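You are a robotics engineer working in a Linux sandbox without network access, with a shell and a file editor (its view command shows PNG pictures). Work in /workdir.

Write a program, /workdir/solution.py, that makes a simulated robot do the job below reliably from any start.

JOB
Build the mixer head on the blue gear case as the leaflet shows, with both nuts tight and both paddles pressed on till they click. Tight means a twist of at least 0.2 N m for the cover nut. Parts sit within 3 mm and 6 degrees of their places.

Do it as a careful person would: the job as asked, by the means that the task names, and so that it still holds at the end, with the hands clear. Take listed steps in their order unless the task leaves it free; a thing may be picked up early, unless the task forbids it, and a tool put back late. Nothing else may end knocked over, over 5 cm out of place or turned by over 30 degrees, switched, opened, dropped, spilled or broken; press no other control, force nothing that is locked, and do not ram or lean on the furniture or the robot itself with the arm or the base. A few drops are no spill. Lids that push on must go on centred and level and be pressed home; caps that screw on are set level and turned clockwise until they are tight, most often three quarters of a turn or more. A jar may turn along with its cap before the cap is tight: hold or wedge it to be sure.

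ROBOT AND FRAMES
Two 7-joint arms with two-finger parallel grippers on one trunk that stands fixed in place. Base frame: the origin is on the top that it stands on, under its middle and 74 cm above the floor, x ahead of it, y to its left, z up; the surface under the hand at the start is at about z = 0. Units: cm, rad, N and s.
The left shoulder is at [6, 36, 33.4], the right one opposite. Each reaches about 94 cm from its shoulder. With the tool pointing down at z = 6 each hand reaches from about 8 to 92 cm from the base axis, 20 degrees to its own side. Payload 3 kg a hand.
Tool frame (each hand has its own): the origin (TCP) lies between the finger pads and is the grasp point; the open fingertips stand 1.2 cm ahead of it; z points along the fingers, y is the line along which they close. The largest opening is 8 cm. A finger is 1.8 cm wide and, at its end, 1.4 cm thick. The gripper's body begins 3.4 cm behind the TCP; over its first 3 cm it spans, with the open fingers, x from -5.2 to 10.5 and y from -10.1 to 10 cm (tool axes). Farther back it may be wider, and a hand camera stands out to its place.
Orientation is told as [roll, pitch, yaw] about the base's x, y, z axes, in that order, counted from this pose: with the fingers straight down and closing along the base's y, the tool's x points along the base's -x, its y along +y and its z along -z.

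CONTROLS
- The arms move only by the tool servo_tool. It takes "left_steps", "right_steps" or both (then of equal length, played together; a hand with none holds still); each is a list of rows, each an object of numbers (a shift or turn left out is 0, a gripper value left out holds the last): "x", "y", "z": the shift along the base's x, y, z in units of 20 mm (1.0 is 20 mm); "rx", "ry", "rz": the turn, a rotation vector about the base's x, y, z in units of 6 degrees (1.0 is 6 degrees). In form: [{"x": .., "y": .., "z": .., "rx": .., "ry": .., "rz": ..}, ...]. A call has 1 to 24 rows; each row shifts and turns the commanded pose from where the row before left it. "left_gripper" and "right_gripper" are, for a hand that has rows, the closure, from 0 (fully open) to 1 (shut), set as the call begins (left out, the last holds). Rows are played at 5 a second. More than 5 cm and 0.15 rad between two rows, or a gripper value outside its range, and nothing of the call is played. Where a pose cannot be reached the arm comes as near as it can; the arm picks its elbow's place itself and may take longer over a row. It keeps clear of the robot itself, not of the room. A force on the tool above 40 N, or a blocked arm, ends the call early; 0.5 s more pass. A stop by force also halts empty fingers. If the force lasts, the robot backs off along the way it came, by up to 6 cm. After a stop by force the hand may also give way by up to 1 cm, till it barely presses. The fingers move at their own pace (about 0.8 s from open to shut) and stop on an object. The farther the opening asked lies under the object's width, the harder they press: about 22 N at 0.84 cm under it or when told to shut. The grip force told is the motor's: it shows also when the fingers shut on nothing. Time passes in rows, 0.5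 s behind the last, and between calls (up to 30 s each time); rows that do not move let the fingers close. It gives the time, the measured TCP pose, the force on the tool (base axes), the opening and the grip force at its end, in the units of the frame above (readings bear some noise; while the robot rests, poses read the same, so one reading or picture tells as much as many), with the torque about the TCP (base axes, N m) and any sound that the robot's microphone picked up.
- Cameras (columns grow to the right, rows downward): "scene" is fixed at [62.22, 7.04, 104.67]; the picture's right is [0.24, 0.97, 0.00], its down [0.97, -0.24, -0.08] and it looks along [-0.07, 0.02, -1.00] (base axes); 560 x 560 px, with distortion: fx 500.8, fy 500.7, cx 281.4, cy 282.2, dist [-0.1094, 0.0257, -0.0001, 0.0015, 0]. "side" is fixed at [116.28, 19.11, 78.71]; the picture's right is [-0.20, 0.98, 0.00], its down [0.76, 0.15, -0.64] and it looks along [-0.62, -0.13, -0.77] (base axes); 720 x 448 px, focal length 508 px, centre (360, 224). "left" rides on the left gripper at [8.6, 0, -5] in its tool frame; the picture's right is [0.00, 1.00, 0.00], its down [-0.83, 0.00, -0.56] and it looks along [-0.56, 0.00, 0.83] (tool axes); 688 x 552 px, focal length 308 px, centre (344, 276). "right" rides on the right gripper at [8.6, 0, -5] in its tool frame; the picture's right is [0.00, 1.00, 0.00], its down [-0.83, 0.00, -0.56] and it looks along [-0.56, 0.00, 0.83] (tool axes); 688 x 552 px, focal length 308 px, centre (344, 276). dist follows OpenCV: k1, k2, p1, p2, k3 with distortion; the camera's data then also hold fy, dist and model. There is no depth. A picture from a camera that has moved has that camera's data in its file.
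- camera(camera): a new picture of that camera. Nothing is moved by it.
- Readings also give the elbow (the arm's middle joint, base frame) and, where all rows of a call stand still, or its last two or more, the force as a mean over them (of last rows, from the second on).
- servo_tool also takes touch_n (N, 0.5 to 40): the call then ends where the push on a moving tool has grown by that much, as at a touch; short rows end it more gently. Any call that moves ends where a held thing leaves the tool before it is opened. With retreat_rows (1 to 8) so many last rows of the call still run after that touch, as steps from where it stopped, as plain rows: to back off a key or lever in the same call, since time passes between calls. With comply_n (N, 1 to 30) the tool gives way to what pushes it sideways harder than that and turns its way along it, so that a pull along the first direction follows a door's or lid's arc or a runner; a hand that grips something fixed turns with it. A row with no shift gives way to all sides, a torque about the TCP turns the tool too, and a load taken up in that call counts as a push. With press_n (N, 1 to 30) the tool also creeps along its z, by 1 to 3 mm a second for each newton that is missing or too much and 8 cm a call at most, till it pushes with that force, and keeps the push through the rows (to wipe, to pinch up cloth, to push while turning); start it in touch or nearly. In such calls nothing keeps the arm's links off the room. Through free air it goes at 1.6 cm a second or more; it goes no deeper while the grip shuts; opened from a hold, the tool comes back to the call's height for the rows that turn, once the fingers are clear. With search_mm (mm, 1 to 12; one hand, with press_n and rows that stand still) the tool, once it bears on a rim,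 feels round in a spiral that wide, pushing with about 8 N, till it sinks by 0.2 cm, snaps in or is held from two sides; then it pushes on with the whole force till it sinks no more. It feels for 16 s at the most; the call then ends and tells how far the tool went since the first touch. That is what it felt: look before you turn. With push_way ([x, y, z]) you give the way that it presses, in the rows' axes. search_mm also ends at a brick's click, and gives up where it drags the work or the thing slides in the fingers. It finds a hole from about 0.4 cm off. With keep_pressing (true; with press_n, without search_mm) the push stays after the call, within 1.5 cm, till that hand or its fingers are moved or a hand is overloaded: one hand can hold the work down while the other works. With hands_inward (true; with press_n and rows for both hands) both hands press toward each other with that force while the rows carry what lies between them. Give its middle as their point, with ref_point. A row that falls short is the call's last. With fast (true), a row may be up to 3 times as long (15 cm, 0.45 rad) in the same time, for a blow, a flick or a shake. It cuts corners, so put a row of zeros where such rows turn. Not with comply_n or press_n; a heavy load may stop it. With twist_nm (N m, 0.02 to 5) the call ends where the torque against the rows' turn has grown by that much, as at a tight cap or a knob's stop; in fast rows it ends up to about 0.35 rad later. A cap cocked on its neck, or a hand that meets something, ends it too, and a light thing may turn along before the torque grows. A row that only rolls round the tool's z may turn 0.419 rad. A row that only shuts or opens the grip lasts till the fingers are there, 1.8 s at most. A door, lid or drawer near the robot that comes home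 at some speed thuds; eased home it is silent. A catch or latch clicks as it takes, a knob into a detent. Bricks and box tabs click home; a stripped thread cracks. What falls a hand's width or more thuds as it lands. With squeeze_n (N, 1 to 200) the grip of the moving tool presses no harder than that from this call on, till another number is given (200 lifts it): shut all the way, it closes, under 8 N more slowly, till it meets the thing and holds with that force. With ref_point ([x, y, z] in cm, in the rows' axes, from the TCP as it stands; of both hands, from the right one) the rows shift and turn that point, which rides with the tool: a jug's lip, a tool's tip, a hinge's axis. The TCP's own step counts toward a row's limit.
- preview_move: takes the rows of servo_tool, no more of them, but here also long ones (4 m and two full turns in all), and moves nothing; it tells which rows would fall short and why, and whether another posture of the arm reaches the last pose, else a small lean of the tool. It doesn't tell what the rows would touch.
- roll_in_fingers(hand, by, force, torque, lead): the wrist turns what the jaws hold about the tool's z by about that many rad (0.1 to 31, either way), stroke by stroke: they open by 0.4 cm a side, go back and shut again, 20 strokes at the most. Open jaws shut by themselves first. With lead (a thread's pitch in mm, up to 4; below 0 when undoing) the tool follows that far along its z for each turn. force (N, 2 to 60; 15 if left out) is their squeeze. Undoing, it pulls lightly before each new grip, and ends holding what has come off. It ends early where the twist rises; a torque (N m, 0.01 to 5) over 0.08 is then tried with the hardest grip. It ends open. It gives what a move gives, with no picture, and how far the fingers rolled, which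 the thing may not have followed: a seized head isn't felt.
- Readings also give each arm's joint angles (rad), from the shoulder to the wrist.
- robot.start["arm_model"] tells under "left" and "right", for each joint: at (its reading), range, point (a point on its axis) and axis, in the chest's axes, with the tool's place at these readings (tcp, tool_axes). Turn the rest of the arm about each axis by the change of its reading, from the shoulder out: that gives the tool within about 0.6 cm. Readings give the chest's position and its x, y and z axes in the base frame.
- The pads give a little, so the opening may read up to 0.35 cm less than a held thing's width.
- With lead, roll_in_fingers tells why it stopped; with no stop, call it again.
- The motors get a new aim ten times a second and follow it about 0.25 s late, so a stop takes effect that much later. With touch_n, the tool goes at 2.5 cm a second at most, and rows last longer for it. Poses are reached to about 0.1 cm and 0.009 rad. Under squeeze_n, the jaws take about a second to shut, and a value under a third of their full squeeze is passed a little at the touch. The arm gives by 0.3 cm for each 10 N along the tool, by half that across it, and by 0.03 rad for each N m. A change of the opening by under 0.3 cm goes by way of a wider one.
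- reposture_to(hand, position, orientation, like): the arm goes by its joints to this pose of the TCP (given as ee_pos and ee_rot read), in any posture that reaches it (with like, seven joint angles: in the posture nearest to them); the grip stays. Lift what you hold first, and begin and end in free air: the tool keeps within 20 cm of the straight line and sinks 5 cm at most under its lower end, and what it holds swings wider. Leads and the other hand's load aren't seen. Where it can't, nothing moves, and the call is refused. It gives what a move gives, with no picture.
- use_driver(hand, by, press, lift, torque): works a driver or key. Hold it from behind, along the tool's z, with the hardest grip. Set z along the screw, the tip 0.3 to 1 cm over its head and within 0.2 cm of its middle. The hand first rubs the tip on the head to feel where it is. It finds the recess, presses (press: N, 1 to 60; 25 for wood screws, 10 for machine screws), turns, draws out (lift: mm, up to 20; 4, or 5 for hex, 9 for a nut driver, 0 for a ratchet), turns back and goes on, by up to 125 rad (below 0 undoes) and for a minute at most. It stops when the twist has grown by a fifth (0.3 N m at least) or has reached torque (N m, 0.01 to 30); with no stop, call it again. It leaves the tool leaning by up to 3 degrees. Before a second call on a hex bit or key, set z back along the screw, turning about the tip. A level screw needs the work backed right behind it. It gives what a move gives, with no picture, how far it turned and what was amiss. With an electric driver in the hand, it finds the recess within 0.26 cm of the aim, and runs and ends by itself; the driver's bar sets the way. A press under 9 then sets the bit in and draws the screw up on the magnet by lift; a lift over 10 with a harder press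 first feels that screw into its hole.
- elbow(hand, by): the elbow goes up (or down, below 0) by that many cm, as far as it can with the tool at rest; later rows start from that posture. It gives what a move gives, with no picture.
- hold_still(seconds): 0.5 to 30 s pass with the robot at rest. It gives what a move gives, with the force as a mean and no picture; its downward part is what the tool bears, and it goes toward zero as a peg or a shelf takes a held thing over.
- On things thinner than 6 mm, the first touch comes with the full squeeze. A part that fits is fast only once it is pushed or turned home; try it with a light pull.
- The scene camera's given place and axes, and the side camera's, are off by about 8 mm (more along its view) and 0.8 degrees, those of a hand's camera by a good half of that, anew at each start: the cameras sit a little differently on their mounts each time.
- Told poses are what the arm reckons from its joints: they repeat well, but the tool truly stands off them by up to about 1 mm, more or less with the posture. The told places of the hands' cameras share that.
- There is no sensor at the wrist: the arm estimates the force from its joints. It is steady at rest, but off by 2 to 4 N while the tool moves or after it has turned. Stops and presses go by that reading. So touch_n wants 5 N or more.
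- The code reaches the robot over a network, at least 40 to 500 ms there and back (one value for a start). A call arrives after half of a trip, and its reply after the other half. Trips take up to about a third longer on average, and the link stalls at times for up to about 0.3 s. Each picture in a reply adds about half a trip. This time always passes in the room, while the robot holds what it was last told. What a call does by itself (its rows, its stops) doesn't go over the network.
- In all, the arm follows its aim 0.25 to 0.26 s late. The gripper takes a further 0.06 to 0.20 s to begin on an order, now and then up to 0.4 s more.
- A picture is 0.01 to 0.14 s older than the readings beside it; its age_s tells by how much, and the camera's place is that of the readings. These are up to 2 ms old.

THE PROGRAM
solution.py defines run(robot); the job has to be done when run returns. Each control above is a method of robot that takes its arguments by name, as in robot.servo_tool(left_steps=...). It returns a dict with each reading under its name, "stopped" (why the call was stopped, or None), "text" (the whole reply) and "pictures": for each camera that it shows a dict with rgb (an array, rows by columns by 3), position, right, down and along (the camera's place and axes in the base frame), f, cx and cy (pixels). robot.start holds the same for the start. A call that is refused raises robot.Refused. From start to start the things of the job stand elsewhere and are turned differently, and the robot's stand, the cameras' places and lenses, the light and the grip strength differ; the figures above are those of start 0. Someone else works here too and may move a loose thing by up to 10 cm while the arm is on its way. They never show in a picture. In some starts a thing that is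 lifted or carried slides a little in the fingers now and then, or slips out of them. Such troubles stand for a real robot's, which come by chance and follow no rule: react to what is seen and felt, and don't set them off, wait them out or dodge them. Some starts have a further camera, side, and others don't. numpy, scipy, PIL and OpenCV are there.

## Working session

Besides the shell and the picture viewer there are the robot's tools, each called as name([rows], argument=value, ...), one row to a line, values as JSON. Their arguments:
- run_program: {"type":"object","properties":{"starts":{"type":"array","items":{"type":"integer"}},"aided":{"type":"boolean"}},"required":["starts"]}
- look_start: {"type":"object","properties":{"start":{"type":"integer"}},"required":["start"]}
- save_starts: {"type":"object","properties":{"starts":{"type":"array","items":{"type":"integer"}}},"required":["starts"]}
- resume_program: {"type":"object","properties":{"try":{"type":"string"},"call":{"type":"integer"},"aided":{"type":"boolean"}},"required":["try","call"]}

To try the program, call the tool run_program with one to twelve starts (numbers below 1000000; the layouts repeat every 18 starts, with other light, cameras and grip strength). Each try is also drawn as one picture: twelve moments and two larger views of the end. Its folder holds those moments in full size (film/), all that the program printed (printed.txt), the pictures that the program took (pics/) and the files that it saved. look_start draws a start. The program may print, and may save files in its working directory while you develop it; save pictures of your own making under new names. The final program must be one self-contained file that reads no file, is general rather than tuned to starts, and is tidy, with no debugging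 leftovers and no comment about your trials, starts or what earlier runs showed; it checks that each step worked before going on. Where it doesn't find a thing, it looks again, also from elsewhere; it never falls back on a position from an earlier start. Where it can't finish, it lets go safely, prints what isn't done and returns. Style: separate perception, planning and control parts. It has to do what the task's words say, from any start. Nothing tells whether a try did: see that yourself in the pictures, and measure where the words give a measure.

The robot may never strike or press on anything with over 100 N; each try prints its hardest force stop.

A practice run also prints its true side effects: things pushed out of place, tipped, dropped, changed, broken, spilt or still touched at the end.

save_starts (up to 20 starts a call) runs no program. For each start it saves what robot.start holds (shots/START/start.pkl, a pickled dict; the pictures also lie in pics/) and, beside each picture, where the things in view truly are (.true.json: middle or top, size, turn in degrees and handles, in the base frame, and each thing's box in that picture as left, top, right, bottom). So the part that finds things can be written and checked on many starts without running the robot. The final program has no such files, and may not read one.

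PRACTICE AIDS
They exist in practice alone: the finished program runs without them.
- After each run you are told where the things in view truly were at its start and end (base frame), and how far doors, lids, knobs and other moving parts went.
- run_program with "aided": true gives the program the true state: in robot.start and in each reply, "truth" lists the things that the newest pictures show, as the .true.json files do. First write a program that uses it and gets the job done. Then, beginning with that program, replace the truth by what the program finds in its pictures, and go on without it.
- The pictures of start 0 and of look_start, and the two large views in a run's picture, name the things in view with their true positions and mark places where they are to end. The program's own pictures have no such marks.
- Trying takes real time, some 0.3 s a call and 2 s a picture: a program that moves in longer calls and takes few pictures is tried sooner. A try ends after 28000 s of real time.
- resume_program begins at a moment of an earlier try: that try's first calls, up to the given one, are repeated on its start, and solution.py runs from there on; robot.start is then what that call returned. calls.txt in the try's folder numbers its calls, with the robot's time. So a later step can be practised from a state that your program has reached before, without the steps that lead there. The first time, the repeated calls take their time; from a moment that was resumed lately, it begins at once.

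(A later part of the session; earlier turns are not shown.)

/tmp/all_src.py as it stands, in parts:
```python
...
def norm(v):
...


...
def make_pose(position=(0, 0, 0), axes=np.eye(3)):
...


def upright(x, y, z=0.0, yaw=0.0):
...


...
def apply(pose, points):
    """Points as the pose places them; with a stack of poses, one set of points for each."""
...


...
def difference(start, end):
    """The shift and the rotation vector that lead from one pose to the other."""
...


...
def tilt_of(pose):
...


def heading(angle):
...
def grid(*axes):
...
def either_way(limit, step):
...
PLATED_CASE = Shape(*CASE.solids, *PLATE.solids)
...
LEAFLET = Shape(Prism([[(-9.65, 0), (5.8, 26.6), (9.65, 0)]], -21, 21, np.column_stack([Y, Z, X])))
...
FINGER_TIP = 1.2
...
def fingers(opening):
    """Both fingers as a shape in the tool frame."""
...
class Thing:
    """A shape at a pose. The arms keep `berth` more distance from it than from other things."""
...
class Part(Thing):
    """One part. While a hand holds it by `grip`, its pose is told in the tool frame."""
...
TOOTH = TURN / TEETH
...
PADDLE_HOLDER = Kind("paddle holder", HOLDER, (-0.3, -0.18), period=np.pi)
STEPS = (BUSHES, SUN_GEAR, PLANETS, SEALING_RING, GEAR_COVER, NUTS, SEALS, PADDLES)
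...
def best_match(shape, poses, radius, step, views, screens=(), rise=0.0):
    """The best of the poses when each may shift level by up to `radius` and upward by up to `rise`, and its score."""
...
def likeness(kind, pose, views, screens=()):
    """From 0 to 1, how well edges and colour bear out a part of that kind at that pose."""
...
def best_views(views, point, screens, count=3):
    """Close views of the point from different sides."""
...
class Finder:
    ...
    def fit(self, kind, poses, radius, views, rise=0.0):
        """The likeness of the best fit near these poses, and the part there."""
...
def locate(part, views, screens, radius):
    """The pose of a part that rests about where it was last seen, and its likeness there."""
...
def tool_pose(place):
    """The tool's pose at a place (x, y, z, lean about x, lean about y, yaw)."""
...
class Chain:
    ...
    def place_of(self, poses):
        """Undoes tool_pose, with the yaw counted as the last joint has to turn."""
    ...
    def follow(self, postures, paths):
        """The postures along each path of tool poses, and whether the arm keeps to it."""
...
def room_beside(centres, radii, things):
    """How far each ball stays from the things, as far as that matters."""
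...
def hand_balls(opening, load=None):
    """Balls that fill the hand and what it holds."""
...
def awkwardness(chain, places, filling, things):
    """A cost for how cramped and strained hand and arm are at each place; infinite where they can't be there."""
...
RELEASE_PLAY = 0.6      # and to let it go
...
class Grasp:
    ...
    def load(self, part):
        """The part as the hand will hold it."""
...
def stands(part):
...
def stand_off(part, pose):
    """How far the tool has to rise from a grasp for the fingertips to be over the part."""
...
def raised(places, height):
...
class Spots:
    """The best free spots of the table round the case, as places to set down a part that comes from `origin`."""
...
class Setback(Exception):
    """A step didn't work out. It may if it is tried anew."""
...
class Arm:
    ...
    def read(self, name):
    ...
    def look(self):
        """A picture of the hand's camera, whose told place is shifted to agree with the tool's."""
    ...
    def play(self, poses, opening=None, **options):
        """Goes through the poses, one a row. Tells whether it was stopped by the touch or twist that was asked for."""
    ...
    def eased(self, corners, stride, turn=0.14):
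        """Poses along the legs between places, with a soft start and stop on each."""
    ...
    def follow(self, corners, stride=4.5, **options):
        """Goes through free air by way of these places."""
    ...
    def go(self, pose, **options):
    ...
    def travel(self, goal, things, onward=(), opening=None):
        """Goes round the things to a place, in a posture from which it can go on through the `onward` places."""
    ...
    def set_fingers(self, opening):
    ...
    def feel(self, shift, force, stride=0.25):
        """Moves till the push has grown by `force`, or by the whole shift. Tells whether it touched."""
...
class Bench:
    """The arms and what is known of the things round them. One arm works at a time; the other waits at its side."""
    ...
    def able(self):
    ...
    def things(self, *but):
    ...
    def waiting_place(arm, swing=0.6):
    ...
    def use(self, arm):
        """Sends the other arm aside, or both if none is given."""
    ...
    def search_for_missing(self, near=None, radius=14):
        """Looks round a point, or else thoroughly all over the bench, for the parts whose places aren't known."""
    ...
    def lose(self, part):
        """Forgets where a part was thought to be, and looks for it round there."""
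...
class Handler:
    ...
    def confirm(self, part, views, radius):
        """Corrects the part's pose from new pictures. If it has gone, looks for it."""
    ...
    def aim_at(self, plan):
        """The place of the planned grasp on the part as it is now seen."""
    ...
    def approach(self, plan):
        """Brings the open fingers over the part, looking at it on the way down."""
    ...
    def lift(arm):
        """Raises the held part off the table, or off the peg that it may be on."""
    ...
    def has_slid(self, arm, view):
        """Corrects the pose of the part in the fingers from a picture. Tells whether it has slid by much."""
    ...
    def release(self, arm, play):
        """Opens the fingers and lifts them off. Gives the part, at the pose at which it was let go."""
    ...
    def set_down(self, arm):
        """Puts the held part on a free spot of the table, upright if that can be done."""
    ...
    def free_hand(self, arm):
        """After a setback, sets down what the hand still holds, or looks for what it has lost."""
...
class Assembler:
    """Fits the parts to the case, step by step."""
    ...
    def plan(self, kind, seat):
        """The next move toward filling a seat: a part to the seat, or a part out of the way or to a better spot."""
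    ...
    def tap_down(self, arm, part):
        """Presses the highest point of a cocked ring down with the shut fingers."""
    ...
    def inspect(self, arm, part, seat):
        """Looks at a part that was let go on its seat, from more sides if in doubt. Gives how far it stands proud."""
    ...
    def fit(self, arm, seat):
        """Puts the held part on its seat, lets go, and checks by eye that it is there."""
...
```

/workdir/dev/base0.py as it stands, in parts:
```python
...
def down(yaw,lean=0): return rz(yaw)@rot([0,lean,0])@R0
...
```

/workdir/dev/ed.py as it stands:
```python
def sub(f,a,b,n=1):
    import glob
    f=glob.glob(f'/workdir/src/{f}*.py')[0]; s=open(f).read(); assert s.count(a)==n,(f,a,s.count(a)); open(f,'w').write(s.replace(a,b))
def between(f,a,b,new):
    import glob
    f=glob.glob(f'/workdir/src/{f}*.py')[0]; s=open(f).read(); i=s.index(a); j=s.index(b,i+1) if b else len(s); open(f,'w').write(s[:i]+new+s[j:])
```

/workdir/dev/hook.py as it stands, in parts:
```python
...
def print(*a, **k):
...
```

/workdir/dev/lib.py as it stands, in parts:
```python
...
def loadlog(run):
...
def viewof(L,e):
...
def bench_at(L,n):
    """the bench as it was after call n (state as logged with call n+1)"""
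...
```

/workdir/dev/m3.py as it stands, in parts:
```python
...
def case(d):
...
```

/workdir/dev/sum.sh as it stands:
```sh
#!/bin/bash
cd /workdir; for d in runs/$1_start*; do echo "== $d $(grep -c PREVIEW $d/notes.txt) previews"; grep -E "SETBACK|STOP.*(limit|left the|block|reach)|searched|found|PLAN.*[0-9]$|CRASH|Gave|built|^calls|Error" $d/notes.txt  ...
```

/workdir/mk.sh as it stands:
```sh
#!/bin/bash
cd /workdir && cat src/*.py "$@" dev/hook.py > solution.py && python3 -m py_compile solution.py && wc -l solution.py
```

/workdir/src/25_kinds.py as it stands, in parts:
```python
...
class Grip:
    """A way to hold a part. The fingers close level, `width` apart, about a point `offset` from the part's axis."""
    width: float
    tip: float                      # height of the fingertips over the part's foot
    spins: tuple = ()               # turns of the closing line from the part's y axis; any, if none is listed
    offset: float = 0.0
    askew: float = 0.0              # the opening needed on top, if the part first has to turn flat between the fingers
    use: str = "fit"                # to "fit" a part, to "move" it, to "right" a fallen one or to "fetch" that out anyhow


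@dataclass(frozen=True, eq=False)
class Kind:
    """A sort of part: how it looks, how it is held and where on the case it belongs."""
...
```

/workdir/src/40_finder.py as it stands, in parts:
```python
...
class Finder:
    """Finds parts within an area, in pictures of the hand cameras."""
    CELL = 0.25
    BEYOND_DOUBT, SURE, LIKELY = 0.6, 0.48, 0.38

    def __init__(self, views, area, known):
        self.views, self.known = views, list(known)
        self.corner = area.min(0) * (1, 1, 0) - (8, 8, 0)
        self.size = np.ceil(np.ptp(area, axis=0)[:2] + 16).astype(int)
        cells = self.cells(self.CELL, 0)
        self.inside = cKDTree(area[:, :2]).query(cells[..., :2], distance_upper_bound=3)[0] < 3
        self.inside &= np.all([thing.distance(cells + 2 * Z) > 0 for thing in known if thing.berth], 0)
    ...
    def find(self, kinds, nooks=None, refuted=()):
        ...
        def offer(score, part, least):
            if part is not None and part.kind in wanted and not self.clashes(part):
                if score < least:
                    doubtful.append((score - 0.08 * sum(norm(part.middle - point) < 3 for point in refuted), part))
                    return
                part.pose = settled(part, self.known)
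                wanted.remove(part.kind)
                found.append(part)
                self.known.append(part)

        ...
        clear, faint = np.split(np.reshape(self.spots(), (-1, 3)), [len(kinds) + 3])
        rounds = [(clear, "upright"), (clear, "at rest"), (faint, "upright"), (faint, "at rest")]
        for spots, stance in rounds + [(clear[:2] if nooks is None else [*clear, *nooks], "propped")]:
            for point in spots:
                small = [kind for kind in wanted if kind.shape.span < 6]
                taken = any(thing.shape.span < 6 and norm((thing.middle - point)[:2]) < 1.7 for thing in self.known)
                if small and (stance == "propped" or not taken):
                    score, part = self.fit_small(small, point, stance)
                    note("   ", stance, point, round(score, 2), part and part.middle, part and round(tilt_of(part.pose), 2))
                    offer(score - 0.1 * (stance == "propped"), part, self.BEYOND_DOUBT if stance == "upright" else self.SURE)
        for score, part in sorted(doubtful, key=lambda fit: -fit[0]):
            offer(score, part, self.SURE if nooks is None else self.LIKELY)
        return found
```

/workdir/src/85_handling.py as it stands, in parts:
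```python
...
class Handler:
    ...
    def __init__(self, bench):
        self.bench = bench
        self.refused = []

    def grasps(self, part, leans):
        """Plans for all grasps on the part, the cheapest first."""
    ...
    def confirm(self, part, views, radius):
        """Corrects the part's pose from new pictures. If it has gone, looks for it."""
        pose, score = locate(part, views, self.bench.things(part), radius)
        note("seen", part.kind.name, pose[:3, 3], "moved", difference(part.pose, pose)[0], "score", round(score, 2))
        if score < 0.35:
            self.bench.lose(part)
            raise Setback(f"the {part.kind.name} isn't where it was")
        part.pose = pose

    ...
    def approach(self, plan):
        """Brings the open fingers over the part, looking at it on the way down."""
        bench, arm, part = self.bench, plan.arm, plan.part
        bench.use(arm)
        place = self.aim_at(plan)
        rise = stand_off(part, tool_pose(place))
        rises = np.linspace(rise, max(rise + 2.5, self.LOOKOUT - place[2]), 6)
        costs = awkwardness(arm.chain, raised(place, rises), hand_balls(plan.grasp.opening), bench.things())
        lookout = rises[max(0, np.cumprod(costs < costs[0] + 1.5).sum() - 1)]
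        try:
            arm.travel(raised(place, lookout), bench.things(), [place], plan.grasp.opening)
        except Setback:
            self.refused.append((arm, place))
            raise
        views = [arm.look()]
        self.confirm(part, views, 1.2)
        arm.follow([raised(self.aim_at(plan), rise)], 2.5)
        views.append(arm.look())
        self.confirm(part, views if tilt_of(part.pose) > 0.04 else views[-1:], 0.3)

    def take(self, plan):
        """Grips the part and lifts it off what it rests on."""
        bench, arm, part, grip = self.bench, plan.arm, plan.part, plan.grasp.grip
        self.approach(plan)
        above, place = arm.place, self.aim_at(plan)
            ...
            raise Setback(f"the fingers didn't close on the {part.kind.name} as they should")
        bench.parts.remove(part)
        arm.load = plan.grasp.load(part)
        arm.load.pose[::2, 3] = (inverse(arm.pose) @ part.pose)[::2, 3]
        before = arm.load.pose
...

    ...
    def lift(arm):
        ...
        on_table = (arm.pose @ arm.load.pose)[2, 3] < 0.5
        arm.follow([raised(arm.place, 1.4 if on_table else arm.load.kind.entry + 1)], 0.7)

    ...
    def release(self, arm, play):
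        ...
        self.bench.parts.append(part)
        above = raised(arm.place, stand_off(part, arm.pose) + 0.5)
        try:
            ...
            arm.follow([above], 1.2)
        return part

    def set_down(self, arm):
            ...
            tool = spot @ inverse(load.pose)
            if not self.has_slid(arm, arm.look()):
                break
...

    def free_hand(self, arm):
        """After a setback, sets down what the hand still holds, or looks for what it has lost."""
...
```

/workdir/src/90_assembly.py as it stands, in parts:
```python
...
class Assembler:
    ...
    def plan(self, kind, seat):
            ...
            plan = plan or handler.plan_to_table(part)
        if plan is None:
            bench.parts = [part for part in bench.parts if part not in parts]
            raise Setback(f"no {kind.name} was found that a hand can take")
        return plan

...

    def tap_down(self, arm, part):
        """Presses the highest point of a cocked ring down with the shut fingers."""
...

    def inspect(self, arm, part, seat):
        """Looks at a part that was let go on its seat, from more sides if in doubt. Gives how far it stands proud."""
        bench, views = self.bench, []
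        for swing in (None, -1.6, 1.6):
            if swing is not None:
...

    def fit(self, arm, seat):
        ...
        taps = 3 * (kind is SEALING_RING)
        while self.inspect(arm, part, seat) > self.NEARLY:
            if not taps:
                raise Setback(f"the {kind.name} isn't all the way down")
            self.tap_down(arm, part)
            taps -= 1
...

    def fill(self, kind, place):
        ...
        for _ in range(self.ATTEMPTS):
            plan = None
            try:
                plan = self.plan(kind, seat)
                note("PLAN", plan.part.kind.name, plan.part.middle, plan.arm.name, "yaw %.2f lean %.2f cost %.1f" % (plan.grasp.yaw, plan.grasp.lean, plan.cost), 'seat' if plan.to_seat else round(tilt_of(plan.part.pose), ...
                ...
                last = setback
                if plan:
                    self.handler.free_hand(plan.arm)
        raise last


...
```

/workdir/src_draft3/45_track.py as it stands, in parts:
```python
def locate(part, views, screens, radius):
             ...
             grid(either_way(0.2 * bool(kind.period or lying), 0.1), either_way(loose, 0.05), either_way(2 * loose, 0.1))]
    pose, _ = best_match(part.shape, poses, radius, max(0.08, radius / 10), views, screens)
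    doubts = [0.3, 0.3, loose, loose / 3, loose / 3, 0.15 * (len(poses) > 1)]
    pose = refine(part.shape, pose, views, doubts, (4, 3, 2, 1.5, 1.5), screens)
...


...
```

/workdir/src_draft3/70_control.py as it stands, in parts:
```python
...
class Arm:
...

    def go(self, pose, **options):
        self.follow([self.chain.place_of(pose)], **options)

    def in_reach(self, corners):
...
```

View /tmp/o.png

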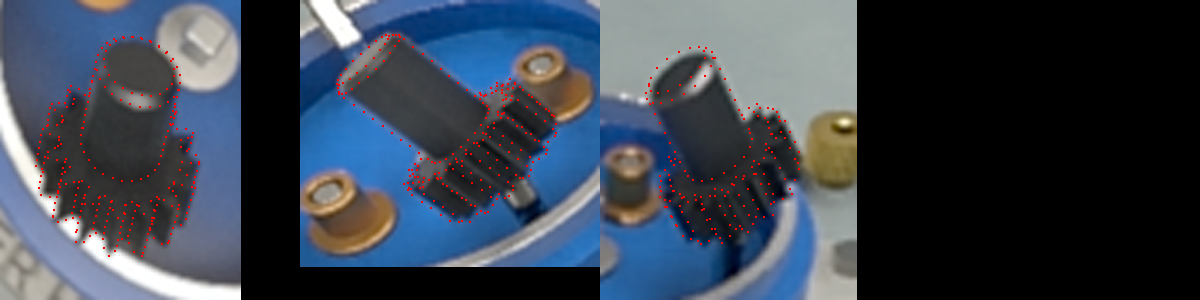

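```bash
cd /workdir && cat > /tmp/e4.py <<'EOF'
exec(open('/workdir/dev/ed.py').read())
sub('45','''    pose, _ = best_match(part.shape, poses, radius, max(0.08, radius / 10), views, screens)
''','''    spins = either_way(TOOTH / 3 * bool(kind.period and lying), TOOTH / 3)
    poses = [pose @ upright(0, 0, 0, spin) for pose in poses for spin in spins]
    pose, _ = best_match(part.shape, poses, radius, max(0.08, radius / 10), views, screens)
''')
sub('40','''score - 0.1 * (stance == "propped")''','''score - 0.05 * (stance == "propped")''')
EOF
python /tmp/e4.py; grep -n "def either_way" -A4 src/10*; python /tmp/s1.py
```

```text
82:def either_way(limit, step):
83-    return np.arange(-round(limit / step), round(limit / step) + 1) * step
84-
85-
86-def along_line(a, b, spacing):
[{'name': 'sun gear', 'centre': [55.6, -1.7, 7.7], 'size': [3.5, 3.5, 3.6], 'yaw': -11.0, 'tilt': 32, 'foot_top_z': [4.8, 10.6]}]
0.4093574816729188 [55.65 -1.77  7.77] 0.5484971912944758 41.80558896064758
0.43576172523918966 [ 0.03  0.07 -1.44]
```

```bash
cd /workdir && for k in "bronze bush" "sun gear" "planet gear" "sealing ring" "gear cover" "cover nut" "shaft seal" "mixing paddle"; do echo -n "$k: "; cat runs/02[34]*/notes.txt runs/023*/printed.txt 2>/dev/null | grep "seen $k" | awk '{print $NF}' | sort -n | awk '{a[NR]=$1} END{print NR, a[1], a[int(NR*0.1)+1], a[int(NR/2)], a[NR]}'; done; sed -n 190,200p src/30*; cat > /tmp/s2.py <<'EOF'
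exec(open('/workdir/dev/lib.py').read())
def note(*a): pass
for run,n in (('024_start7',339),('024_start13',273)):
    L=loadlog(run); b=bench_at(L,n); a=n
    while 'search_for_missing' in L['log'][a-1]['where']: a-=1
    V=[viewof(L,e) for e in L['log'][max(a,n-26):n] if e['pictures']]
    for p in b.parts:
        if not stands(p):
            W=best_views(V,p.middle,b.things(p))
            print(p.kind.name,likeness(p.kind,p.pose,W,b.things(p)),locate(p,W,b.things(p),.5)[1])
EOF
python /tmp/s2.py
```

```text
bronze bush: 178 0.02 0.63 0.77 0.88
sun gear: 70 0.08 0.56 0.63 0.71
planet gear: 108 0.41 0.51 0.62 0.7
sealing ring: 62 0.5 0.64 0.72 0.82
gear cover: 64 0.68 0.7 0.74 0.85
cover nut: 116 0.46 0.53 0.62 0.83
shaft seal: 94 0.69 0.72 0.83 0.91
mixing paddle: 145 0.09 0.51 0.68 0.83
    return placer(frame)(adjust(terms, doubts, reaches))


def support(shape, pose, views, screens=()):
    """The share of the shape's visible edges that the pictures bear out."""
    shares = [np.zeros(1)]
    for view in views:
        offsets, clarity = view.nearest_edges(view.outline(shape, inverse(view.pose) @ pose, 2.0, screens), 1.5)
        shares.append(clarity * np.exp(-0.5 * offsets ** 2))
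    return float(np.concatenate(shares).mean())

planet gear 0.5229801905039161 0.5072247008765034
planet gear 0.3946202343619273 0.37301915335721614
```

```bash
cd /workdir && cat > /tmp/e5.py <<'EOF'
exec(open('/workdir/dev/ed.py').read())
sub('45','''    spins = either_way(TOOTH / 3 * bool(kind.period and lying), TOOTH / 3)
    poses = [pose @ upright(0, 0, 0, spin) for pose in poses for spin in spins]
''','')
sub('40','0.6, 0.48, 0.38','0.6, 0.48, 0.35')
sub('25','''to "right" a fallen one or to "fetch" that out anyhow
''','''to "right" a fallen one or to "fetch" that out anyhow

    def suits(self, opening):
        return -0.4 < opening - self.width < 0.25 + self.askew * (self.use == "fetch")
''')
sub('85','''"""Brings the open fingers over the part, looking at it on the way down."""''','''"""Brings the open fingers over the part, looking at it on the way down. Gives the place they came from."""''')
sub('85','''        views = [arm.look()]
        self.confirm(part, views, 1.2)
''','''        views, overhead = [arm.look()], arm.place
        self.confirm(part, views, 1.2)
''')
sub('85','''views[-1:], 0.3)
''','''views[-1:], 0.3)
        return overhead
''')
between('85','    def take(self, plan):','        bench.parts.remove(part)\n        arm.load = plan','''    def close_in(self, plan, place):
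        """Comes down round the part and shuts the fingers. Gives the grip that they have got."""
        arm, part = plan.arm, plan.part
        arm.play(arm.eased([arm.place, raised(place, arm.place[2] - place[2] - 0.6), place], 0.45), touch_n=11)
        if arm.pose[2, 3] > place[2] + 0.25:
            raise Setback(f"the fingers met something over the {part.kind.name}")
        with suppress(Setback):
            arm.set_fingers(0)
            note("grip", arm.opening, arm.read("grip_force"), "off", difference(tool_pose(place), arm.pose))
            for grip in (plan.grasp.grip, *part.kind.grips * (not stands(part))):
                if grip.suits(arm.opening):
                    return grip
        arm.set_fingers(max(plan.grasp.opening, arm.opening + RELEASE_PLAY))
        raise Setback(f"the fingers didn't close on the {part.kind.name} as they should")

    def take(self, plan):
        """Grips the part and lifts it off what it rests on."""
        bench, arm, part = self.bench, plan.arm, plan.part
        overhead, place = self.approach(plan), self.aim_at(plan)
        try:
            grip = self.close_in(plan, place)
        except Setback:
            self.refused.append((arm, place))
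            arm.rise(overhead[2] - arm.place[2], 2)
            raise
''')
sub('85','''        arm.load = plan.grasp.load(part)
''','''        arm.load = replace(plan.grasp.load(part), grip=grip)
''')
sub('85','''        arm.follow([raised(arm.place, 1.4 if on_table else arm.load.kind.entry + 1)], 0.7)''','''        arm.follow([raised(arm.place, 1.4 if on_table else arm.load.kind.entry + 1)], 0.7)''')
between('85','        above = raised(arm.place, stand_off(part, arm.pose) + 0.5)','        return part','''        arm.rise(stand_off(part, arm.pose) + 0.5)
''')
sub('70','''    def go(self, pose, **options):
        self.follow([self.chain.place_of(pose)], **options)
''','''    def rise(self, height, stride=1.2):
        """Lifts the empty hand straight up."""
        above = raised(self.place, height)
        try:
            self.follow([above], stride)
        except Setback:     # a finger that still touched something ends the move as it comes off
            self.follow([above], stride)
''')
sub('85','''            if not self.has_slid(arm, arm.look()):''','''            if load.grip.use == "fetch" or not self.has_slid(arm, arm.look()):''')
between('85','    def free_hand(self, arm):',None,'''    def free_hand(self):
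        """After a setback, sets down what the working hand still holds, or looks for what it has lost."""
        arm = self.bench.working
        for _ in range(2):
            if arm.holds:
                with suppress(Setback):
                    self.lift(arm)
                    self.set_down(arm)
        if arm.holds:
            with suppress(Setback):
                arm.feel(-(arm.pose @ arm.load.pose)[2, 3] * Z, 11)
                self.release(arm, RELEASE_PLAY)
        if arm.load:
            near, arm.load = (arm.pose @ arm.load.pose)[:3, 3], None
            arm.set_fingers(arm.opening + RELEASE_PLAY)
            arm.rise(max(4, self.LOOKOUT - arm.place[2]), 2)
            self.bench.search_for_missing(near)

    def poke(self, part, drag):
        """Presses lightly on the part's highest point with the shut fingers, and draws them along."""
        bench, skin = self.bench, apply(part.pose, part.shape.skin)
        aside = either_way(0.4, 0.4)
        poses = make_pose(skin[skin[:, 2].argmax()]) @ tool_pose(grid(aside, aside, [FINGER_TIP], [0], [0], Spots.YAWS))
        costs = np.array([sum(awkwardness(arm.chain, arm.chain.place_of(ends), hand_balls(0), bench.things(part))
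                              for ends in (poses, make_pose(drag) @ poses)) + (arm is not bench.working) for arm in bench.able])
        if np.isinf(costs.min()):
            raise Setback(f"no finger gets to the {part.kind.name}")
        arm = bench.able[costs.min(1).argmin()]
        place = arm.chain.place_of(poses[costs.min(0).argmin()])
        bench.use(arm)
        arm.travel(raised(place, 1.5), bench.things(), [place], opening=0)
        if arm.feel(-2.3 * Z, 7, 0.15):
            arm.feel(drag, 15)
        arm.rise(3)

    def nudge(self, part):
        """Drags a part that no grip gets hold of toward more room, and looks for it anew."""
        bench, drags = self.bench, 2 * heading(Spots.YAWS)
        path = apply(part.pose, part.shape.skin) + np.multiply.outer(np.linspace(0.25, 1, 4), drags)[:, :, None]
        room = room_beside(path + 0.3 * Z, 0, bench.things(part))
        with suppress(Setback):
            self.poke(part, drags[np.argmax(room.mean((0, 2)) + room.min((0, 2)) + self.dice.normal(0, 0.05, len(drags)))])
        bench.parts.remove(part)
        bench.search_for_missing(part.middle)
''')
sub('85','''        self.refused = []
''','''        self.refused = []
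        self.dice = np.random.default_rng(0)
''')
between('90','    def tap_down','    def inspect','')
sub('90','''    def inspect(self, arm, part, seat):''','''    def inspect(self, part, seat):''')
sub('90','''        bench, views = self.bench, []
        for swing''','''        bench, arm, views = self.bench, self.bench.working, []
        for swing''')
sub('90','self.inspect(arm, part, seat)','self.inspect(part, seat)')
sub('90','self.tap_down(arm, part)','self.handler.poke(part, -0.2 * Z)')
sub('90','''        if plan is None:
            bench.parts = [part for part in bench.parts if part not in parts]
''','''        if plan is None:
            for part in parts[:1]:
                handler.nudge(part)
''')
sub('90','''            plan = None
            try:
''','''            try:
                self.handler.free_hand()
''')
sub('90','''                if plan:
                    self.handler.free_hand(plan.arm)
        raise last''','''        self.handler.free_hand()
        raise last''')
EOF
python /tmp/e5.py; grep -n "\.go(" src/*; sed -n 1,80p src/10*; cat dev/t7.py
```

```text
# ======================================================================================================================
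# Geometry
# ======================================================================================================================

X, Y, Z = np.eye(3)
TURN = 2 * np.pi


def norm(v):
    return np.sqrt(np.einsum("...i,...i", v, v))


def unit(v):
    v = np.asarray(v, float)
    return v / np.maximum(norm(v), 1e-12)[..., None]


def wrap(angle, period=TURN):
    return (angle + period / 2) % period - period / 2


def rotation(vector):
    vector = np.asarray(vector, float)
    if vector.ndim == 1:
        return cv2.Rodrigues(vector)[0]
    return Rotation.from_rotvec(vector.reshape(-1, 3)).as_matrix().reshape(*vector.shape, 3)


def rotation_vector(matrix):
    return Rotation.from_matrix(matrix[..., :3, :3]).as_rotvec()


def make_pose(position=(0, 0, 0), axes=np.eye(3)):
    pose = np.zeros(np.broadcast_shapes(np.shape(position)[:-1], np.shape(axes)[:-2]) + (4, 4))
    pose[..., :3, :3], pose[..., :3, 3], pose[..., 3, 3] = axes, position, 1
    return pose


def upright(x, y, z=0.0, yaw=0.0):
    return make_pose((x, y, z), rotation(yaw * Z))


def inverse(pose):
    return make_pose(-pose[:3, :3].T @ pose[:3, 3], pose[:3, :3].T)


def apply(pose, points):
    """Points as the pose places them; with a stack of poses, one set of points for each."""
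    origin = pose[:3, 3] if pose.ndim == 2 else pose[..., None, :3, 3]
    return np.asarray(points, float) @ np.swapaxes(pose[..., :3, :3], -1, -2) + origin


def moved(pose, shift=(0, 0, 0), turn=(0, 0, 0), about=None):
    """The pose turned about a point (its own origin if none is given) and then shifted."""
    about = pose[:3, 3] if about is None else np.asarray(about, float)
    turning = rotation(turn)
    return make_pose(about + turning @ (pose[:3, 3] - about) + shift, turning @ pose[:3, :3])


def difference(start, end):
    """The shift and the rotation vector that lead from one pose to the other."""
    return end[:3, 3] - start[:3, 3], rotation_vector(end[:3, :3] @ start[:3, :3].T)


def yaw_of(pose):
    return np.arctan2(pose[1, 0], pose[0, 0])


def tilt_of(pose):
    return np.arccos(np.clip(pose[2, 2], -1, 1))


def heading(angle):
    return np.stack([np.cos(angle), np.sin(angle), np.zeros_like(angle)], -1)


def grid(*axes):
    return np.stack(np.meshgrid(*axes, indexing="ij"), -1).reshape(-1, len(axes))

exec(open('/workdir/dev/lib.py').read())
# offline planning check on true layouts
class R:
    class Refused(Exception): pass
    def camera(self,camera): return self.start
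def note(*a): pass
KN={k.name:k for k in (*STEPS,PADDLE_HOLDER)}
def fake(n):
    r=R(); r.start=start(n); b=Bench(r); b.arms[0].mount=b.arms[1].mount=np.eye(4); T=truth(n)
    L=[t for t in T if t['name']=='leaflet'][0]; b.leaflet=Thing(LEAFLET,upright(*L['centre'][:2],0,np.radians(L['yaw'])),1.5)
    if os.path.exists(f'/tmp/found{n}.pkl') and n<10:
        b.case=Thing(PLATED_CASE,loadlog(f'00[89]_start{n}')['case']); b.parts=[Part(KN[k].shape,p,kind=KN[k]) for k,p in pickle.load(open(f'/tmp/found{n}.pkl','rb'))]
        for p in b.parts: p.pose=settled(p,b.things(p))
    else:
        v=View(r.start['pictures']['scene']); c=find_blue(v); c[:2]-=find_leaflet(v,c)[:2,3]-L['centre'][:2]; c[1]=2*np.sign(L['centre'][1]); b.case=Thing(PLATED_CASE,upright(*c))
    for t in T:
        k=KN.get(t['name'])
        if k and (k in b.missing() or n>=10): b.parts.append(Part(k.shape,resting(k.shape,np.r_[t['centre'][:2],0],np.radians(t['tilt']),np.radians(t['yaw'])),kind=k))
    return b
if __name__=='__main__':
  for n in map(int,sys.argv[1:]):
    b=fake(n); A=Assembler(b); o=[]; t=time.time()
    for k in STEPS:
        for pl in k.seats:
            seat=b.case.pose@pl
            for i in range(3):
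                keep=list(b.parts)
                try: p=A.plan(k,seat)
                except Setback as e: p=None; b.parts=keep
                if p is None: o.append(f'**FAIL {k.name} {A.loose(k)[0].middle.round()}'); q=A.loose(k)[0]; q.pose=seat; q.fitted=True; break
                b.working=p.arm
                if p.to_seat: o.append(f'{p.arm.name[0]}{p.cost:.1f}'); p.part.pose=seat; p.part.fitted=True; break
                P,c=A.handler.spots(p.part,p.part.middle).choices(p.arm.chain,p.grasp.load(p.part)); P=P[c.argmin()]
                o.append(f'[{p.part.kind.name.split()[-1]} {p.part.middle[:2].round()} {p.arm.name[0]} lean {np.degrees(p.grasp.lean):.0f} c{p.cost:.1f} tilt {tilt_of(P):.2f} to {P[:2,3].round()}]'); p.part.pose=at_rest(p.part.kind,P)
    print(n,'%.0fs'%(time.time()-t),*o,flush=True)
```

```bash
cd /workdir && cat > /tmp/e6.py <<'EOF'
exec(open('/workdir/dev/ed.py').read())
sub('85','''        bench.parts.remove(part)
        bench.search_for_missing(part.middle)
''','''        bench.lose(part)
''')
sub('40','''                if score < least:
                    doubtful.append((score - 0.08 * sum(norm(part.middle - point) < 3 for point in refuted), part))
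''','''                if score - 0.05 * sum(norm(part.middle - point) < 2 for point in refuted) < least:
                    doubtful.append((score, part))
''')
sub('40','''        for score, part in sorted(doubtful, key=lambda fit: -fit[0]):''','''        for score, part in sorted(doubtful, key=lambda fit: -fit[0]):''')
sub('40','''                    note("   ", stance, point, round(score, 2), part and part.middle, part and round(tilt_of(part.pose), 2))
''','')
EOF
python /tmp/e6.py; (timeout 570 python dev/t7.py 0 1 2 3 4 5 6 7 8 > /tmp/a.txt 2>&1 &); timeout 570 python dev/t7.py 9 10 11 12 13 14 15 16 17; sleep 5; cat /tmp/a.txt
```

```text
9 24s l3.4 l3.8 r1.1 r0.1 r0.8 r4.2 r2.8 r2.1 r2.0 r6.2 l8.9 l0.7 [paddle [86. 22.] l lean -15 c3.4 tilt 0.00 to [67. 10.]] l0.0
10 73s r3.7 r3.0 r0.4 r0.2 [gear [ 12. -12.] l lean -20 c3.5 tilt 0.00 to [28. -6.]] l0.2 r4.9 r2.7 l2.1 [nut [84. 16.] l lean 15 c2.7 tilt 0.00 to [76.  6.]] l1.5 r5.1 r4.9 [paddle [ 48. -10.] r lean 0 c30.4 tilt 1.73 to [ 46. -15.]] [paddle [ 48. -18.] r lean -20 c4.3 tilt 0.00 to [ 48. -18.]] r0.0 [paddle [ 84. -12.] r lean -20 c3.0 tilt 0.00 to [ 68. -10.]] r0.0
11 36s r3.9 [bush [ 8. -9.] r lean -20 c3.7 tilt 0.00 to [ 46. -14.]] r2.7 l1.1 l0.1 [gear [ 9. -3.] l lean 35 c5.2 tilt 0.00 to [30. -2.]] l0.2 r4.8 l3.3 r3.6 [nut [ 83. -12.] r lean -10 c2.4 tilt 0.00 to [74.  2.]] l2.3 r4.9 r7.4 r0.0 l5.5
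12 30s r3.5 [bush [14. -0.] r lean -20 c2.6 tilt 0.00 to [27. -2.]] r3.3 r0.4 r0.1 l0.9 l4.2 l3.1 l2.3 r3.1 r4.2 [seal [ 90. -11.] r lean 40 c7.9 tilt 0.00 to [ 63. -14.]] r4.2 r0.7 [paddle [90. 10.] l lean -40 c11.2 tilt 0.00 to [ 67. -10.]] l0.7
13 26s r4.9 r5.0 l2.5 l0.4 l0.6 r7.9 r2.6 r1.6 r4.1 r4.6 [seal [42. 16.] r lean 20 c6.2 tilt 0.00 to [25.  6.]] r4.2 r0.0 [paddle [83.  8.] l lean -10 c3.4 tilt 0.00 to [61.  6.]] l0.0
14 44s l5.1 [bush [ 4. -9.] r lean -25 c5.4 tilt 0.00 to [ 29. -14.]] l3.6 r2.5 r0.5 l0.9 r4.9 r2.6 r1.4 l2.6 l4.3 l4.5 [paddle [ 68. -14.] l lean -20 c5.1 tilt 0.00 to [ 61. -10.]] l0.5 [paddle [83. -4.] r lean 20 c3.6 tilt 0.00 to [61. -2.]] r0.0
15 50s l3.4 [bush [ 10. -12.] r lean -15 c3.3 tilt 0.00 to [21. -6.]] l3.6 [gear [ 11. -21.] r lean 45 c5.7 tilt 0.00 to [ 25. -10.]] l1.1 r0.8 [gear [ 8. -4.] r lean 40 c4.9 tilt 0.00 to [21. -6.]] l0.9 [ring [ 7. 21.] l lean 40 c5.1 tilt 0.00 to [21.  2.]] l4.3 l2.1 r5.1 [nut [82. -6.] r lean 15 c2.7 tilt 0.00 to [57. -2.]] r1.6 r4.2 l5.0 l0.4 l0.7
16 30s r3.6 r5.0 r0.4 r0.1 l0.9 l4.2 r3.4 r2.4 r6.4 r7.4 [seal [ 85. -23.] r lean -10 c2.3 tilt 0.00 to [ 64. -14.]] r4.2 l1.8 [paddle [85.  8.] l lean 25 c4.2 tilt 0.00 to [76.  2.]] l0.5
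17 35s l3.9 l3.6 [gear [88.  6.] l lean 35 c5.9 tilt 0.00 to [79. 14.]] l0.7 l0.5 r1.4 [ring [87. -8.] r lean -20 c3.4 tilt 0.00 to [79. -2.]] r4.2 r2.1 r1.7 l2.2 r7.0 [seal [15.  6.] l lean -20 c3.7 tilt 0.00 to [31. -2.]] l4.2 l0.0 r0.7
0 16s l3.6 l2.8 l0.4 l0.5 l0.9 l4.3 l2.2 l1.3 l5.2 l4.7 l8.4 l0.0 r0.7
1 42s r4.6 r4.7 [gear [85. 10.] l lean 20 c4.2 tilt 0.00 to [69. -6.]] l0.9 l0.8 r2.0 r4.4 l2.8 r2.1 r2.2 [seal [11. 12.] r lean 20 c3.5 tilt 0.00 to [29.  2.]] r4.2 [seal [ 2. -8.] r lean -30 c9.2 tilt 0.15 to [25. -6.]] l4.9 r0.7 r1.1
2 31s r5.7 [bush [ 20. -24.] r lean 40 c4.1 tilt 0.00 to [ 25. -18.]] l3.6 l0.4 l0.1 [gear [ 8. -7.] l lean 35 c4.0 tilt 0.00 to [21. -6.]] l0.2 [ring [ 8. 21.] l lean 35 c5.4 tilt 0.00 to [21. -2.]] l4.1 l2.1 l2.0 l2.9 r5.0 r7.9 r0.0 r0.0
3 53s l4.1 l4.2 [gear [11. 10.] l lean -20 c2.7 tilt 0.00 to [22. 11.]] r1.1 r0.1 r0.5 r4.2 [paddle [ 57. -28.] r lean 10 c31.4 tilt 1.73 to [ 32. -30.]] r3.3 r1.8 r2.1 l6.3 r9.3 r0.0 [paddle [ 34. -33.] r lean -20 c6.0 tilt 0.00 to [ 34. -33.]] l1.4
4 45s l3.5 l3.8 [gear [81.  3.] l lean 15 c2.0 tilt 0.00 to [75. -2.]] r1.3 l0.9 [gear [93. 18.] l lean -40 c8.5 tilt 0.00 to [67. 14.]] l0.2 [ring [ 84. -27.] r lean 10 c8.0 tilt 0.00 to [ 83. -10.]] r4.6 l2.8 l1.4 l3.6 l4.8 r5.1 r0.0 [paddle [16. 11.] r lean -20 c3.5 tilt 0.00 to [35.  6.]] r0.0
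5 34s l3.4 l3.6 l0.6 l0.1 [gear [ 8. -5.] l lean 40 c5.2 tilt 0.00 to [26. -2.]] l0.2 r4.9 r2.7 r1.5 l2.2 l4.7 r5.5 r0.0 [paddle [86.  5.] l lean 35 c6.0 tilt 0.00 to [66.  6.]] l0.0
6 27s l3.4 l2.7 l1.7 l0.5 l0.9 r7.7 l2.8 r2.1 r3.5 r5.1 l5.3 l0.0 [paddle [  8. -17.] r lean 35 c8.1 tilt 0.00 to [ 29. -10.]] r0.0
7 21s r3.4 r3.1 r2.1 r0.2 r0.4 r4.2 l3.2 l2.3 l6.0 r5.0 r5.8 r0.0 r0.7
8 77s r3.4 r3.1 [gear [  7. -11.] l lean 35 c4.7 tilt 0.00 to [ 25. -14.]] l0.4 l0.1 r1.2 r6.2 r2.5 r1.4 r1.7 r4.2 [seal [82.  3.] l lean -20 c7.5 tilt 0.00 to [57.  6.]] l4.2 l0.7 [paddle [66. -4.] l lean -10 c29.2 tilt 1.73 to [61. -1.]] [paddle [61.  2.] l lean -20 c6.0 tilt 0.00 to [61. -2.]] l0.0
```

```bash
cd /workdir && cat > dev/mkresume.py <<'EOF'
exec(open('/workdir/dev/lib.py').read())
# mkresume.py RUN call ... : saves bench states for dev/resume.py
S=[]
for run,n in zip(sys.argv[1::2],map(int,sys.argv[2::2])):
    L=loadlog(run); e=L['log'][n-1]; s=L['log'][n]['state']; S.append((np.r_[e['readings']['left_ee_pos'],e['readings']['right_ee_pos']],s))
    print(run,n,e['control'],e['where'][-5:],[(p[0],p[1][:3,3].round(1),round(tilt_of(p[1]),2)) for p in s['parts'] if tilt_of(p[1])>.1],len(s['parts']),s['loads'])
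pickle.dump(S,open('/workdir/dev/resume.pkl','wb'))
EOF
cat > dev/resume.py <<'EOF'


# ---- resume with a saved bench state; stops after STEPS_ON more parts
STEPS_ON = 1
def _known(self):
    import pickle
    here = np.r_[self.arms[0].pose[:3, 3], self.arms[1].pose[:3, 3]]
    s = min(pickle.load(open('/workdir/dev/resume.pkl', 'rb')), key=lambda e: norm(e[0] - here))[1]
    KN = {k.name: k for k in (*STEPS, PADDLE_HOLDER)}
    self.case = Thing(PLATED_CASE, s['case']); self.leaflet = Thing(LEAFLET, s['leaflet'], 1.5)
    self.parts = [Part(KN[n].shape, p, kind=KN[n], fitted=f) for n, p, f in s['parts']]
    for a in self.arms:
        a.mount = s['mounts'].get(a.name); a.camera_shift = s['shifts'][a.name]
        if s['loads'][a.name]:
            n, p = s['loads'][a.name]; a.load = Part(KN[n].shape, p, kind=KN[n]); a.load.grip = min(KN[n].grips, key=lambda g: abs(g.width - a.opening))
    self.working = max(self.arms, key=lambda a: norm((self.waiting_place(a) - a.place)[:3]))
Bench.get_to_know = _known
_fill = Assembler.fill
DONE = []
def _fill2(self, kind, place):
    seat = self.bench.case.pose @ place
    if any(p.fitted and p.kind is kind and norm((p.pose - seat)[:3, 3]) < 0.5 for p in self.bench.parts): return
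    if len(DONE) >= STEPS_ON: raise Setback('enough')
    _fill(self, kind, place); DONE.append(kind)
Assembler.fill = _fill2
EOF
for s in 0 7 11 13 5; do bash dev/sum.sh 024 | cut -c1-150 | awk -v s="start$s " '/==/{p=index($0,s)} p' | head -22; done
```

```text
== runs/024_start0 0 previews
#88 124s found 14 missing []
#104 160s SETBACK injected drop
#118 176s searched [62.47  3.87  7.83] missing [] [62.73 11.5   0.76] 0.0
#148 221s SETBACK injected drop
#165 241s searched [56.4  -1.23 10.31] missing [] [54.51 -1.24  3.99] 1.87
#165 241s SETBACK no bronze bush was found that a hand can take
#189 268s searched None missing [] [54.47 -1.25  3.94] 1.88
#189 268s SETBACK no bronze bush was found that a hand can take
#245 344s searched None missing [] [54.57 -1.23  3.95] 1.89
#245 344s SETBACK no bronze bush was found that a hand can take
#269 373s searched None missing [] [54.6  -1.24  3.87] 1.88
#269 373s SETBACK no bronze bush was found that a hand can take
#293 400s searched None missing [] [54.58 -1.26  3.88] 1.88
#293 400s SETBACK no bronze bush was found that a hand can take
#317 428s searched None missing [] [54.61 -1.25  3.98] 1.89
#317 428s SETBACK no bronze bush was found that a hand can take
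#341 455s searched None missing [] [54.59 -1.26  3.9 ] 1.88
#341 455s SETBACK no bronze bush was found that a hand can take
#365 482s searched None missing [] [54.6  -1.26  3.92] 1.88
#365 482s SETBACK no bronze bush was found that a hand can take
#389 510s searched None missing [] [54.61 -1.24  3.95] 1.88
== runs/024_start7 0 previews
#87 115s found 14 missing []
#109 173s searched [34.48  8.81  0.76] missing [] [35.07 15.74  0.76] 0.0
#109 173s SETBACK the bronze bush isn't where it was
   #116 STOP stopped in row 1 (right hand): the force on the tool passed its limit at 40 N 
#116 185s SETBACK the right arm didn't get through (stopped in row 1 (right hand): the force on the tool passed its limit at 40 N 
#125 195s SETBACK the fingers didn't close on the bronze bush as they should
#140 222s SETBACK injected drop
#159 256s searched [51.77  4.65 10.34] missing ['bronze bush'] [35.15 15.69  0.76] 0.0
#183 284s searched None missing [] [42.47 21.43  0.76] 0.0
#204 316s SETBACK no bronze bush was found that a hand can take
#228 345s searched None missing [] [42.42 21.21  0.76] 0.0
#228 345s PLAN bronze bush [42.42 21.21  0.76] left yaw 4.71 lean 0.79 cost 8.1 0.0
#256 388s SETBACK injected drop
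#270 403s searched [40.81  8.61  7.45] missing [] [38.96 10.33  0.76] 0.0
#322 484s SETBACK injected drop
#339 502s searched [54.2   1.99  9.56] missing [] [67.44  1.02  1.29] 1.78
#358 559s SETBACK no planet gear was found that a hand can take
#383 584s searched None missing [] [67.33  1.03  1.34] 1.79
#383 584s SETBACK no planet gear was found that a hand can take
#408 612s searched None missing [] [67.36  1.08  1.36] 1.8
#408 612s SETBACK no planet gear was found that a hand can take
== runs/024_start11 0 previews
#91 164s found 14 missing []
#103 214s SETBACK injected drop
#114 230s searched [39.63 -8.66 10.42] missing [] [38.49 -6.78  0.97] 1.9
#114 230s PLAN bronze bush [ 7.53 -9.02  0.76] right yaw 1.96 lean -0.35 cost 4.4 0.0
#163 347s SETBACK no bronze bush was found that a hand can take
#188 387s searched None missing [] [38.52 -6.7   0.94] 1.89
#188 387s SETBACK no bronze bush was found that a hand can take
#213 427s searched None missing [] [38.55 -6.67  0.93] 1.89
#213 427s SETBACK no bronze bush was found that a hand can take
#238 466s searched None missing [] [38.53 -6.68  0.97] 1.89
#238 466s SETBACK no bronze bush was found that a hand can take
#263 506s searched None missing [] [38.52 -6.69  0.97] 1.9
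#263 506s SETBACK no bronze bush was found that a hand can take
#288 547s searched None missing [] [38.54 -6.69  0.96] 1.89
#288 547s SETBACK no bronze bush was found that a hand can take
#316 597s searched None missing [] [38.54 -6.7   0.94] 1.89
#316 597s SETBACK no bronze bush was found that a hand can take
#341 638s searched None missing [] [38.54 -6.72  0.95] 1.89
#341 638s SETBACK no bronze bush was found that a hand can take
#366 676s searched None missing [] [38.52 -6.7   0.94] 1.89
#366 676s SETBACK no bronze bush was found that a hand can take
== runs/024_start13 0 previews
#85 119s found 14 missing []
#125 218s SETBACK injected drop
#136 229s searched [41.16 -9.37 10.39] missing [] [ 41.7  -11.47   0.76] 0.0
#172 282s searched [16.67  0.36  1.85] missing [] [ 8.91 -5.95  1.85] 0.0
#172 282s SETBACK the sun gear isn't where it was
#172 282s PLAN sun gear [ 8.91 -5.95  1.85] left yaw 0.00 lean 0.61 cost 5.0 0.0
#228 380s SETBACK injected drop
#248 432s searched [44.32  0.2   9.01] missing ['planet gear'] [40.87  1.96  5.15] 0.0
#273 492s searched None missing [] [ 53.94 -14.26   1.46] 1.82
#294 554s SETBACK no planet gear was found that a hand can take
#319 586s searched None missing [] [ 54.   -14.29   1.56] 1.86
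#319 586s SETBACK no planet gear was found that a hand can take
#344 642s searched None missing [] [ 53.9  -14.24   1.42] 1.86
#344 642s SETBACK no planet gear was found that a hand can take
#369 699s searched None missing [] [ 53.95 -14.26   1.4 ] 1.8
#369 699s SETBACK no planet gear was found that a hand can take
#422 826s searched None missing [] [ 54.02 -14.19   1.29] 1.8
#422 826s SETBACK no planet gear was found that a hand can take
#447 884s searched None missing [] [ 53.91 -14.21   1.35] 1.79
#447 884s SETBACK no planet gear was found that a hand can take
#472 915s searched None missing [] [ 53.95 -14.19   1.42] 1.79
== runs/024_start5 0 previews
#86 136s found 14 missing []
#117 215s SETBACK injected drop
#129 233s searched [34.49 -5.    7.88] missing [] [ 28.75 -10.03   0.76] 0.0
#129 233s PLAN bronze bush [ 28.75 -10.03   0.76] left yaw 6.09 lean 0.17 cost 5.6 0.0
#157 277s SETBACK the bronze bush has slipped out of the fingers
#168 292s searched [42.84  1.98  7.4 ] missing [] [36.84  5.46  0.8 ] 1.89
#168 292s PLAN bronze bush [36.84  5.46  0.8 ] left yaw -2.80 lean 0.79 cost 12.5 1.89
   #179 STOP stopped in row 1 (left hand): the held thing left the tool
#179 316s SETBACK the left arm didn't get through (stopped in row 1 (left hand): the held thing left the tool
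#191 335s searched [37.31  5.65  3.38] missing [] [34.82  5.    0.62] 3.13
#191 335s PLAN bronze bush [34.82  5.    0.62] left yaw 3.14 lean 0.61 cost 34.6 3.13
#201 364s SETBACK the fingers didn't close on the bronze bush as they should
#201 364s PLAN bronze bush [34.53  5.06  0.62] right yaw 6.09 lean -0.26 cost 35.3 3.13
#217 404s SETBACK the fingers didn't close on the bronze bush as they should
#217 404s PLAN bronze bush [34.81  5.08  0.62] right yaw 3.34 lean 0.70 cost 38.2 3.13
#227 430s SETBACK the fingers didn't close on the bronze bush as they should
#227 430s PLAN bronze bush [34.63  5.13  0.62] left yaw 3.73 lean 0.79 cost 39.8 3.13
#241 470s SETBACK the fingers didn't close on the bronze bush as they should
#241 470s PLAN bronze bush [34.5   5.12  0.62] right yaw 2.16 lean 0.70 cost 41.9 3.13
#255 511s SETBACK the fingers didn't close on the bronze bush as they should
#255 511s PLAN bronze bush [34.56  5.25  0.62] left yaw 2.75 lean 0.79 cost 43.2 3.13
```

```bash
cd /workdir && python dev/mkresume.py 024_start0 165 024_start7 358 024_start11 163 024_start13 294 024_start5 191 024_start16 187 024_start17 670 && ./mk.sh dev/resume.py && cat dev/show.sh && bash dev/show.sh 024_start7 109 126 | cut -c1-220
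```

```text
024_start0 165 camera ['free_hand', 'search_for_missing', 'survey', 'look', 'view'] [] 13 {'left': None, 'right': None}
024_start7 358 camera ['fit', 'inspect', 'look_at_case', 'look', 'view'] [] 13 {'left': None, 'right': None}
024_start11 163 camera ['fit', 'inspect', 'look_at_case', 'look', 'view'] [] 13 {'left': None, 'right': None}
024_start13 294 camera ['fit', 'inspect', 'look_at_case', 'look', 'view'] [] 13 {'left': None, 'right': None}
024_start5 191 camera ['free_hand', 'search_for_missing', 'survey', 'look', 'view'] [('bronze bush', array([34.8,  5. ,  1.4]), np.float64(3.13))] 14 {'left': None, 'right': None}
024_start16 187 reposture_to ['free_hand', 'search_for_missing', 'survey', 'use', 'reposture'] [] 13 {'left': None, 'right': None}
024_start17 670 reposture_to ['confirm', 'search_for_missing', 'survey', 'use', 'reposture'] [] 13 {'left': None, 'right': None}
2359 solution.py
#!/bin/bash
awk -v a=$2 -v b=$3 '{n=$1; sub(/#/,"",n); if(n+0>=a && n+0<=b) print}' /workdir/runs/$1/notes.txt | sed 's/; the commanded.*//; s/array//g' | cut -c1-170; echo
#109 173s searched [34.48  8.81  0.76] missing [] [35.07 15.74  0.76] 0.0
#109 173s SETBACK the bronze bush isn't where it was
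#109 173s PLAN bronze bush [35.07 15.74  0.76] right yaw 0.98 lean 0.00 cost 3.0 seat
#112 179s seen bronze bush [35.04 15.77  0.  ] moved [-0.03  0.03  0.  ] score 0.71
#114 181s seen bronze bush [35.06 15.81  0.  ] moved [0.02 0.04 0.  ] score 0.71
   #116 STOP stopped in row 1 (right hand): the force on the tool passed its limit at 40 N (the readings are from after the []
#116 185s SETBACK the right arm didn't get through (stopped in row 1 (right hand): the force on the tool passed its limit at 40 N (the readings are from after the stop)
#116 185s PLAN bronze bush [35.06 15.81  0.76] right yaw 0.98 lean 0.00 cost 3.0 seat
#119 188s seen bronze bush [35.09 15.65  0.  ] moved [ 0.03 -0.16  0.  ] score 0.71
#121 189s seen bronze bush [35.15 15.69  0.  ] moved [0.06 0.05 0.  ] score 0.72
#123 193s grip 2.04 45.1 off (([ 0.03,  0.02, -0.03]), ([0., 0., 0.]))
#125 195s SETBACK the fingers didn't close on the bronze bush as they should
#125 195s PLAN bronze bush [42.09 14.96  0.76] left yaw 1.37 lean 0.00 cost 5.2 seat
```

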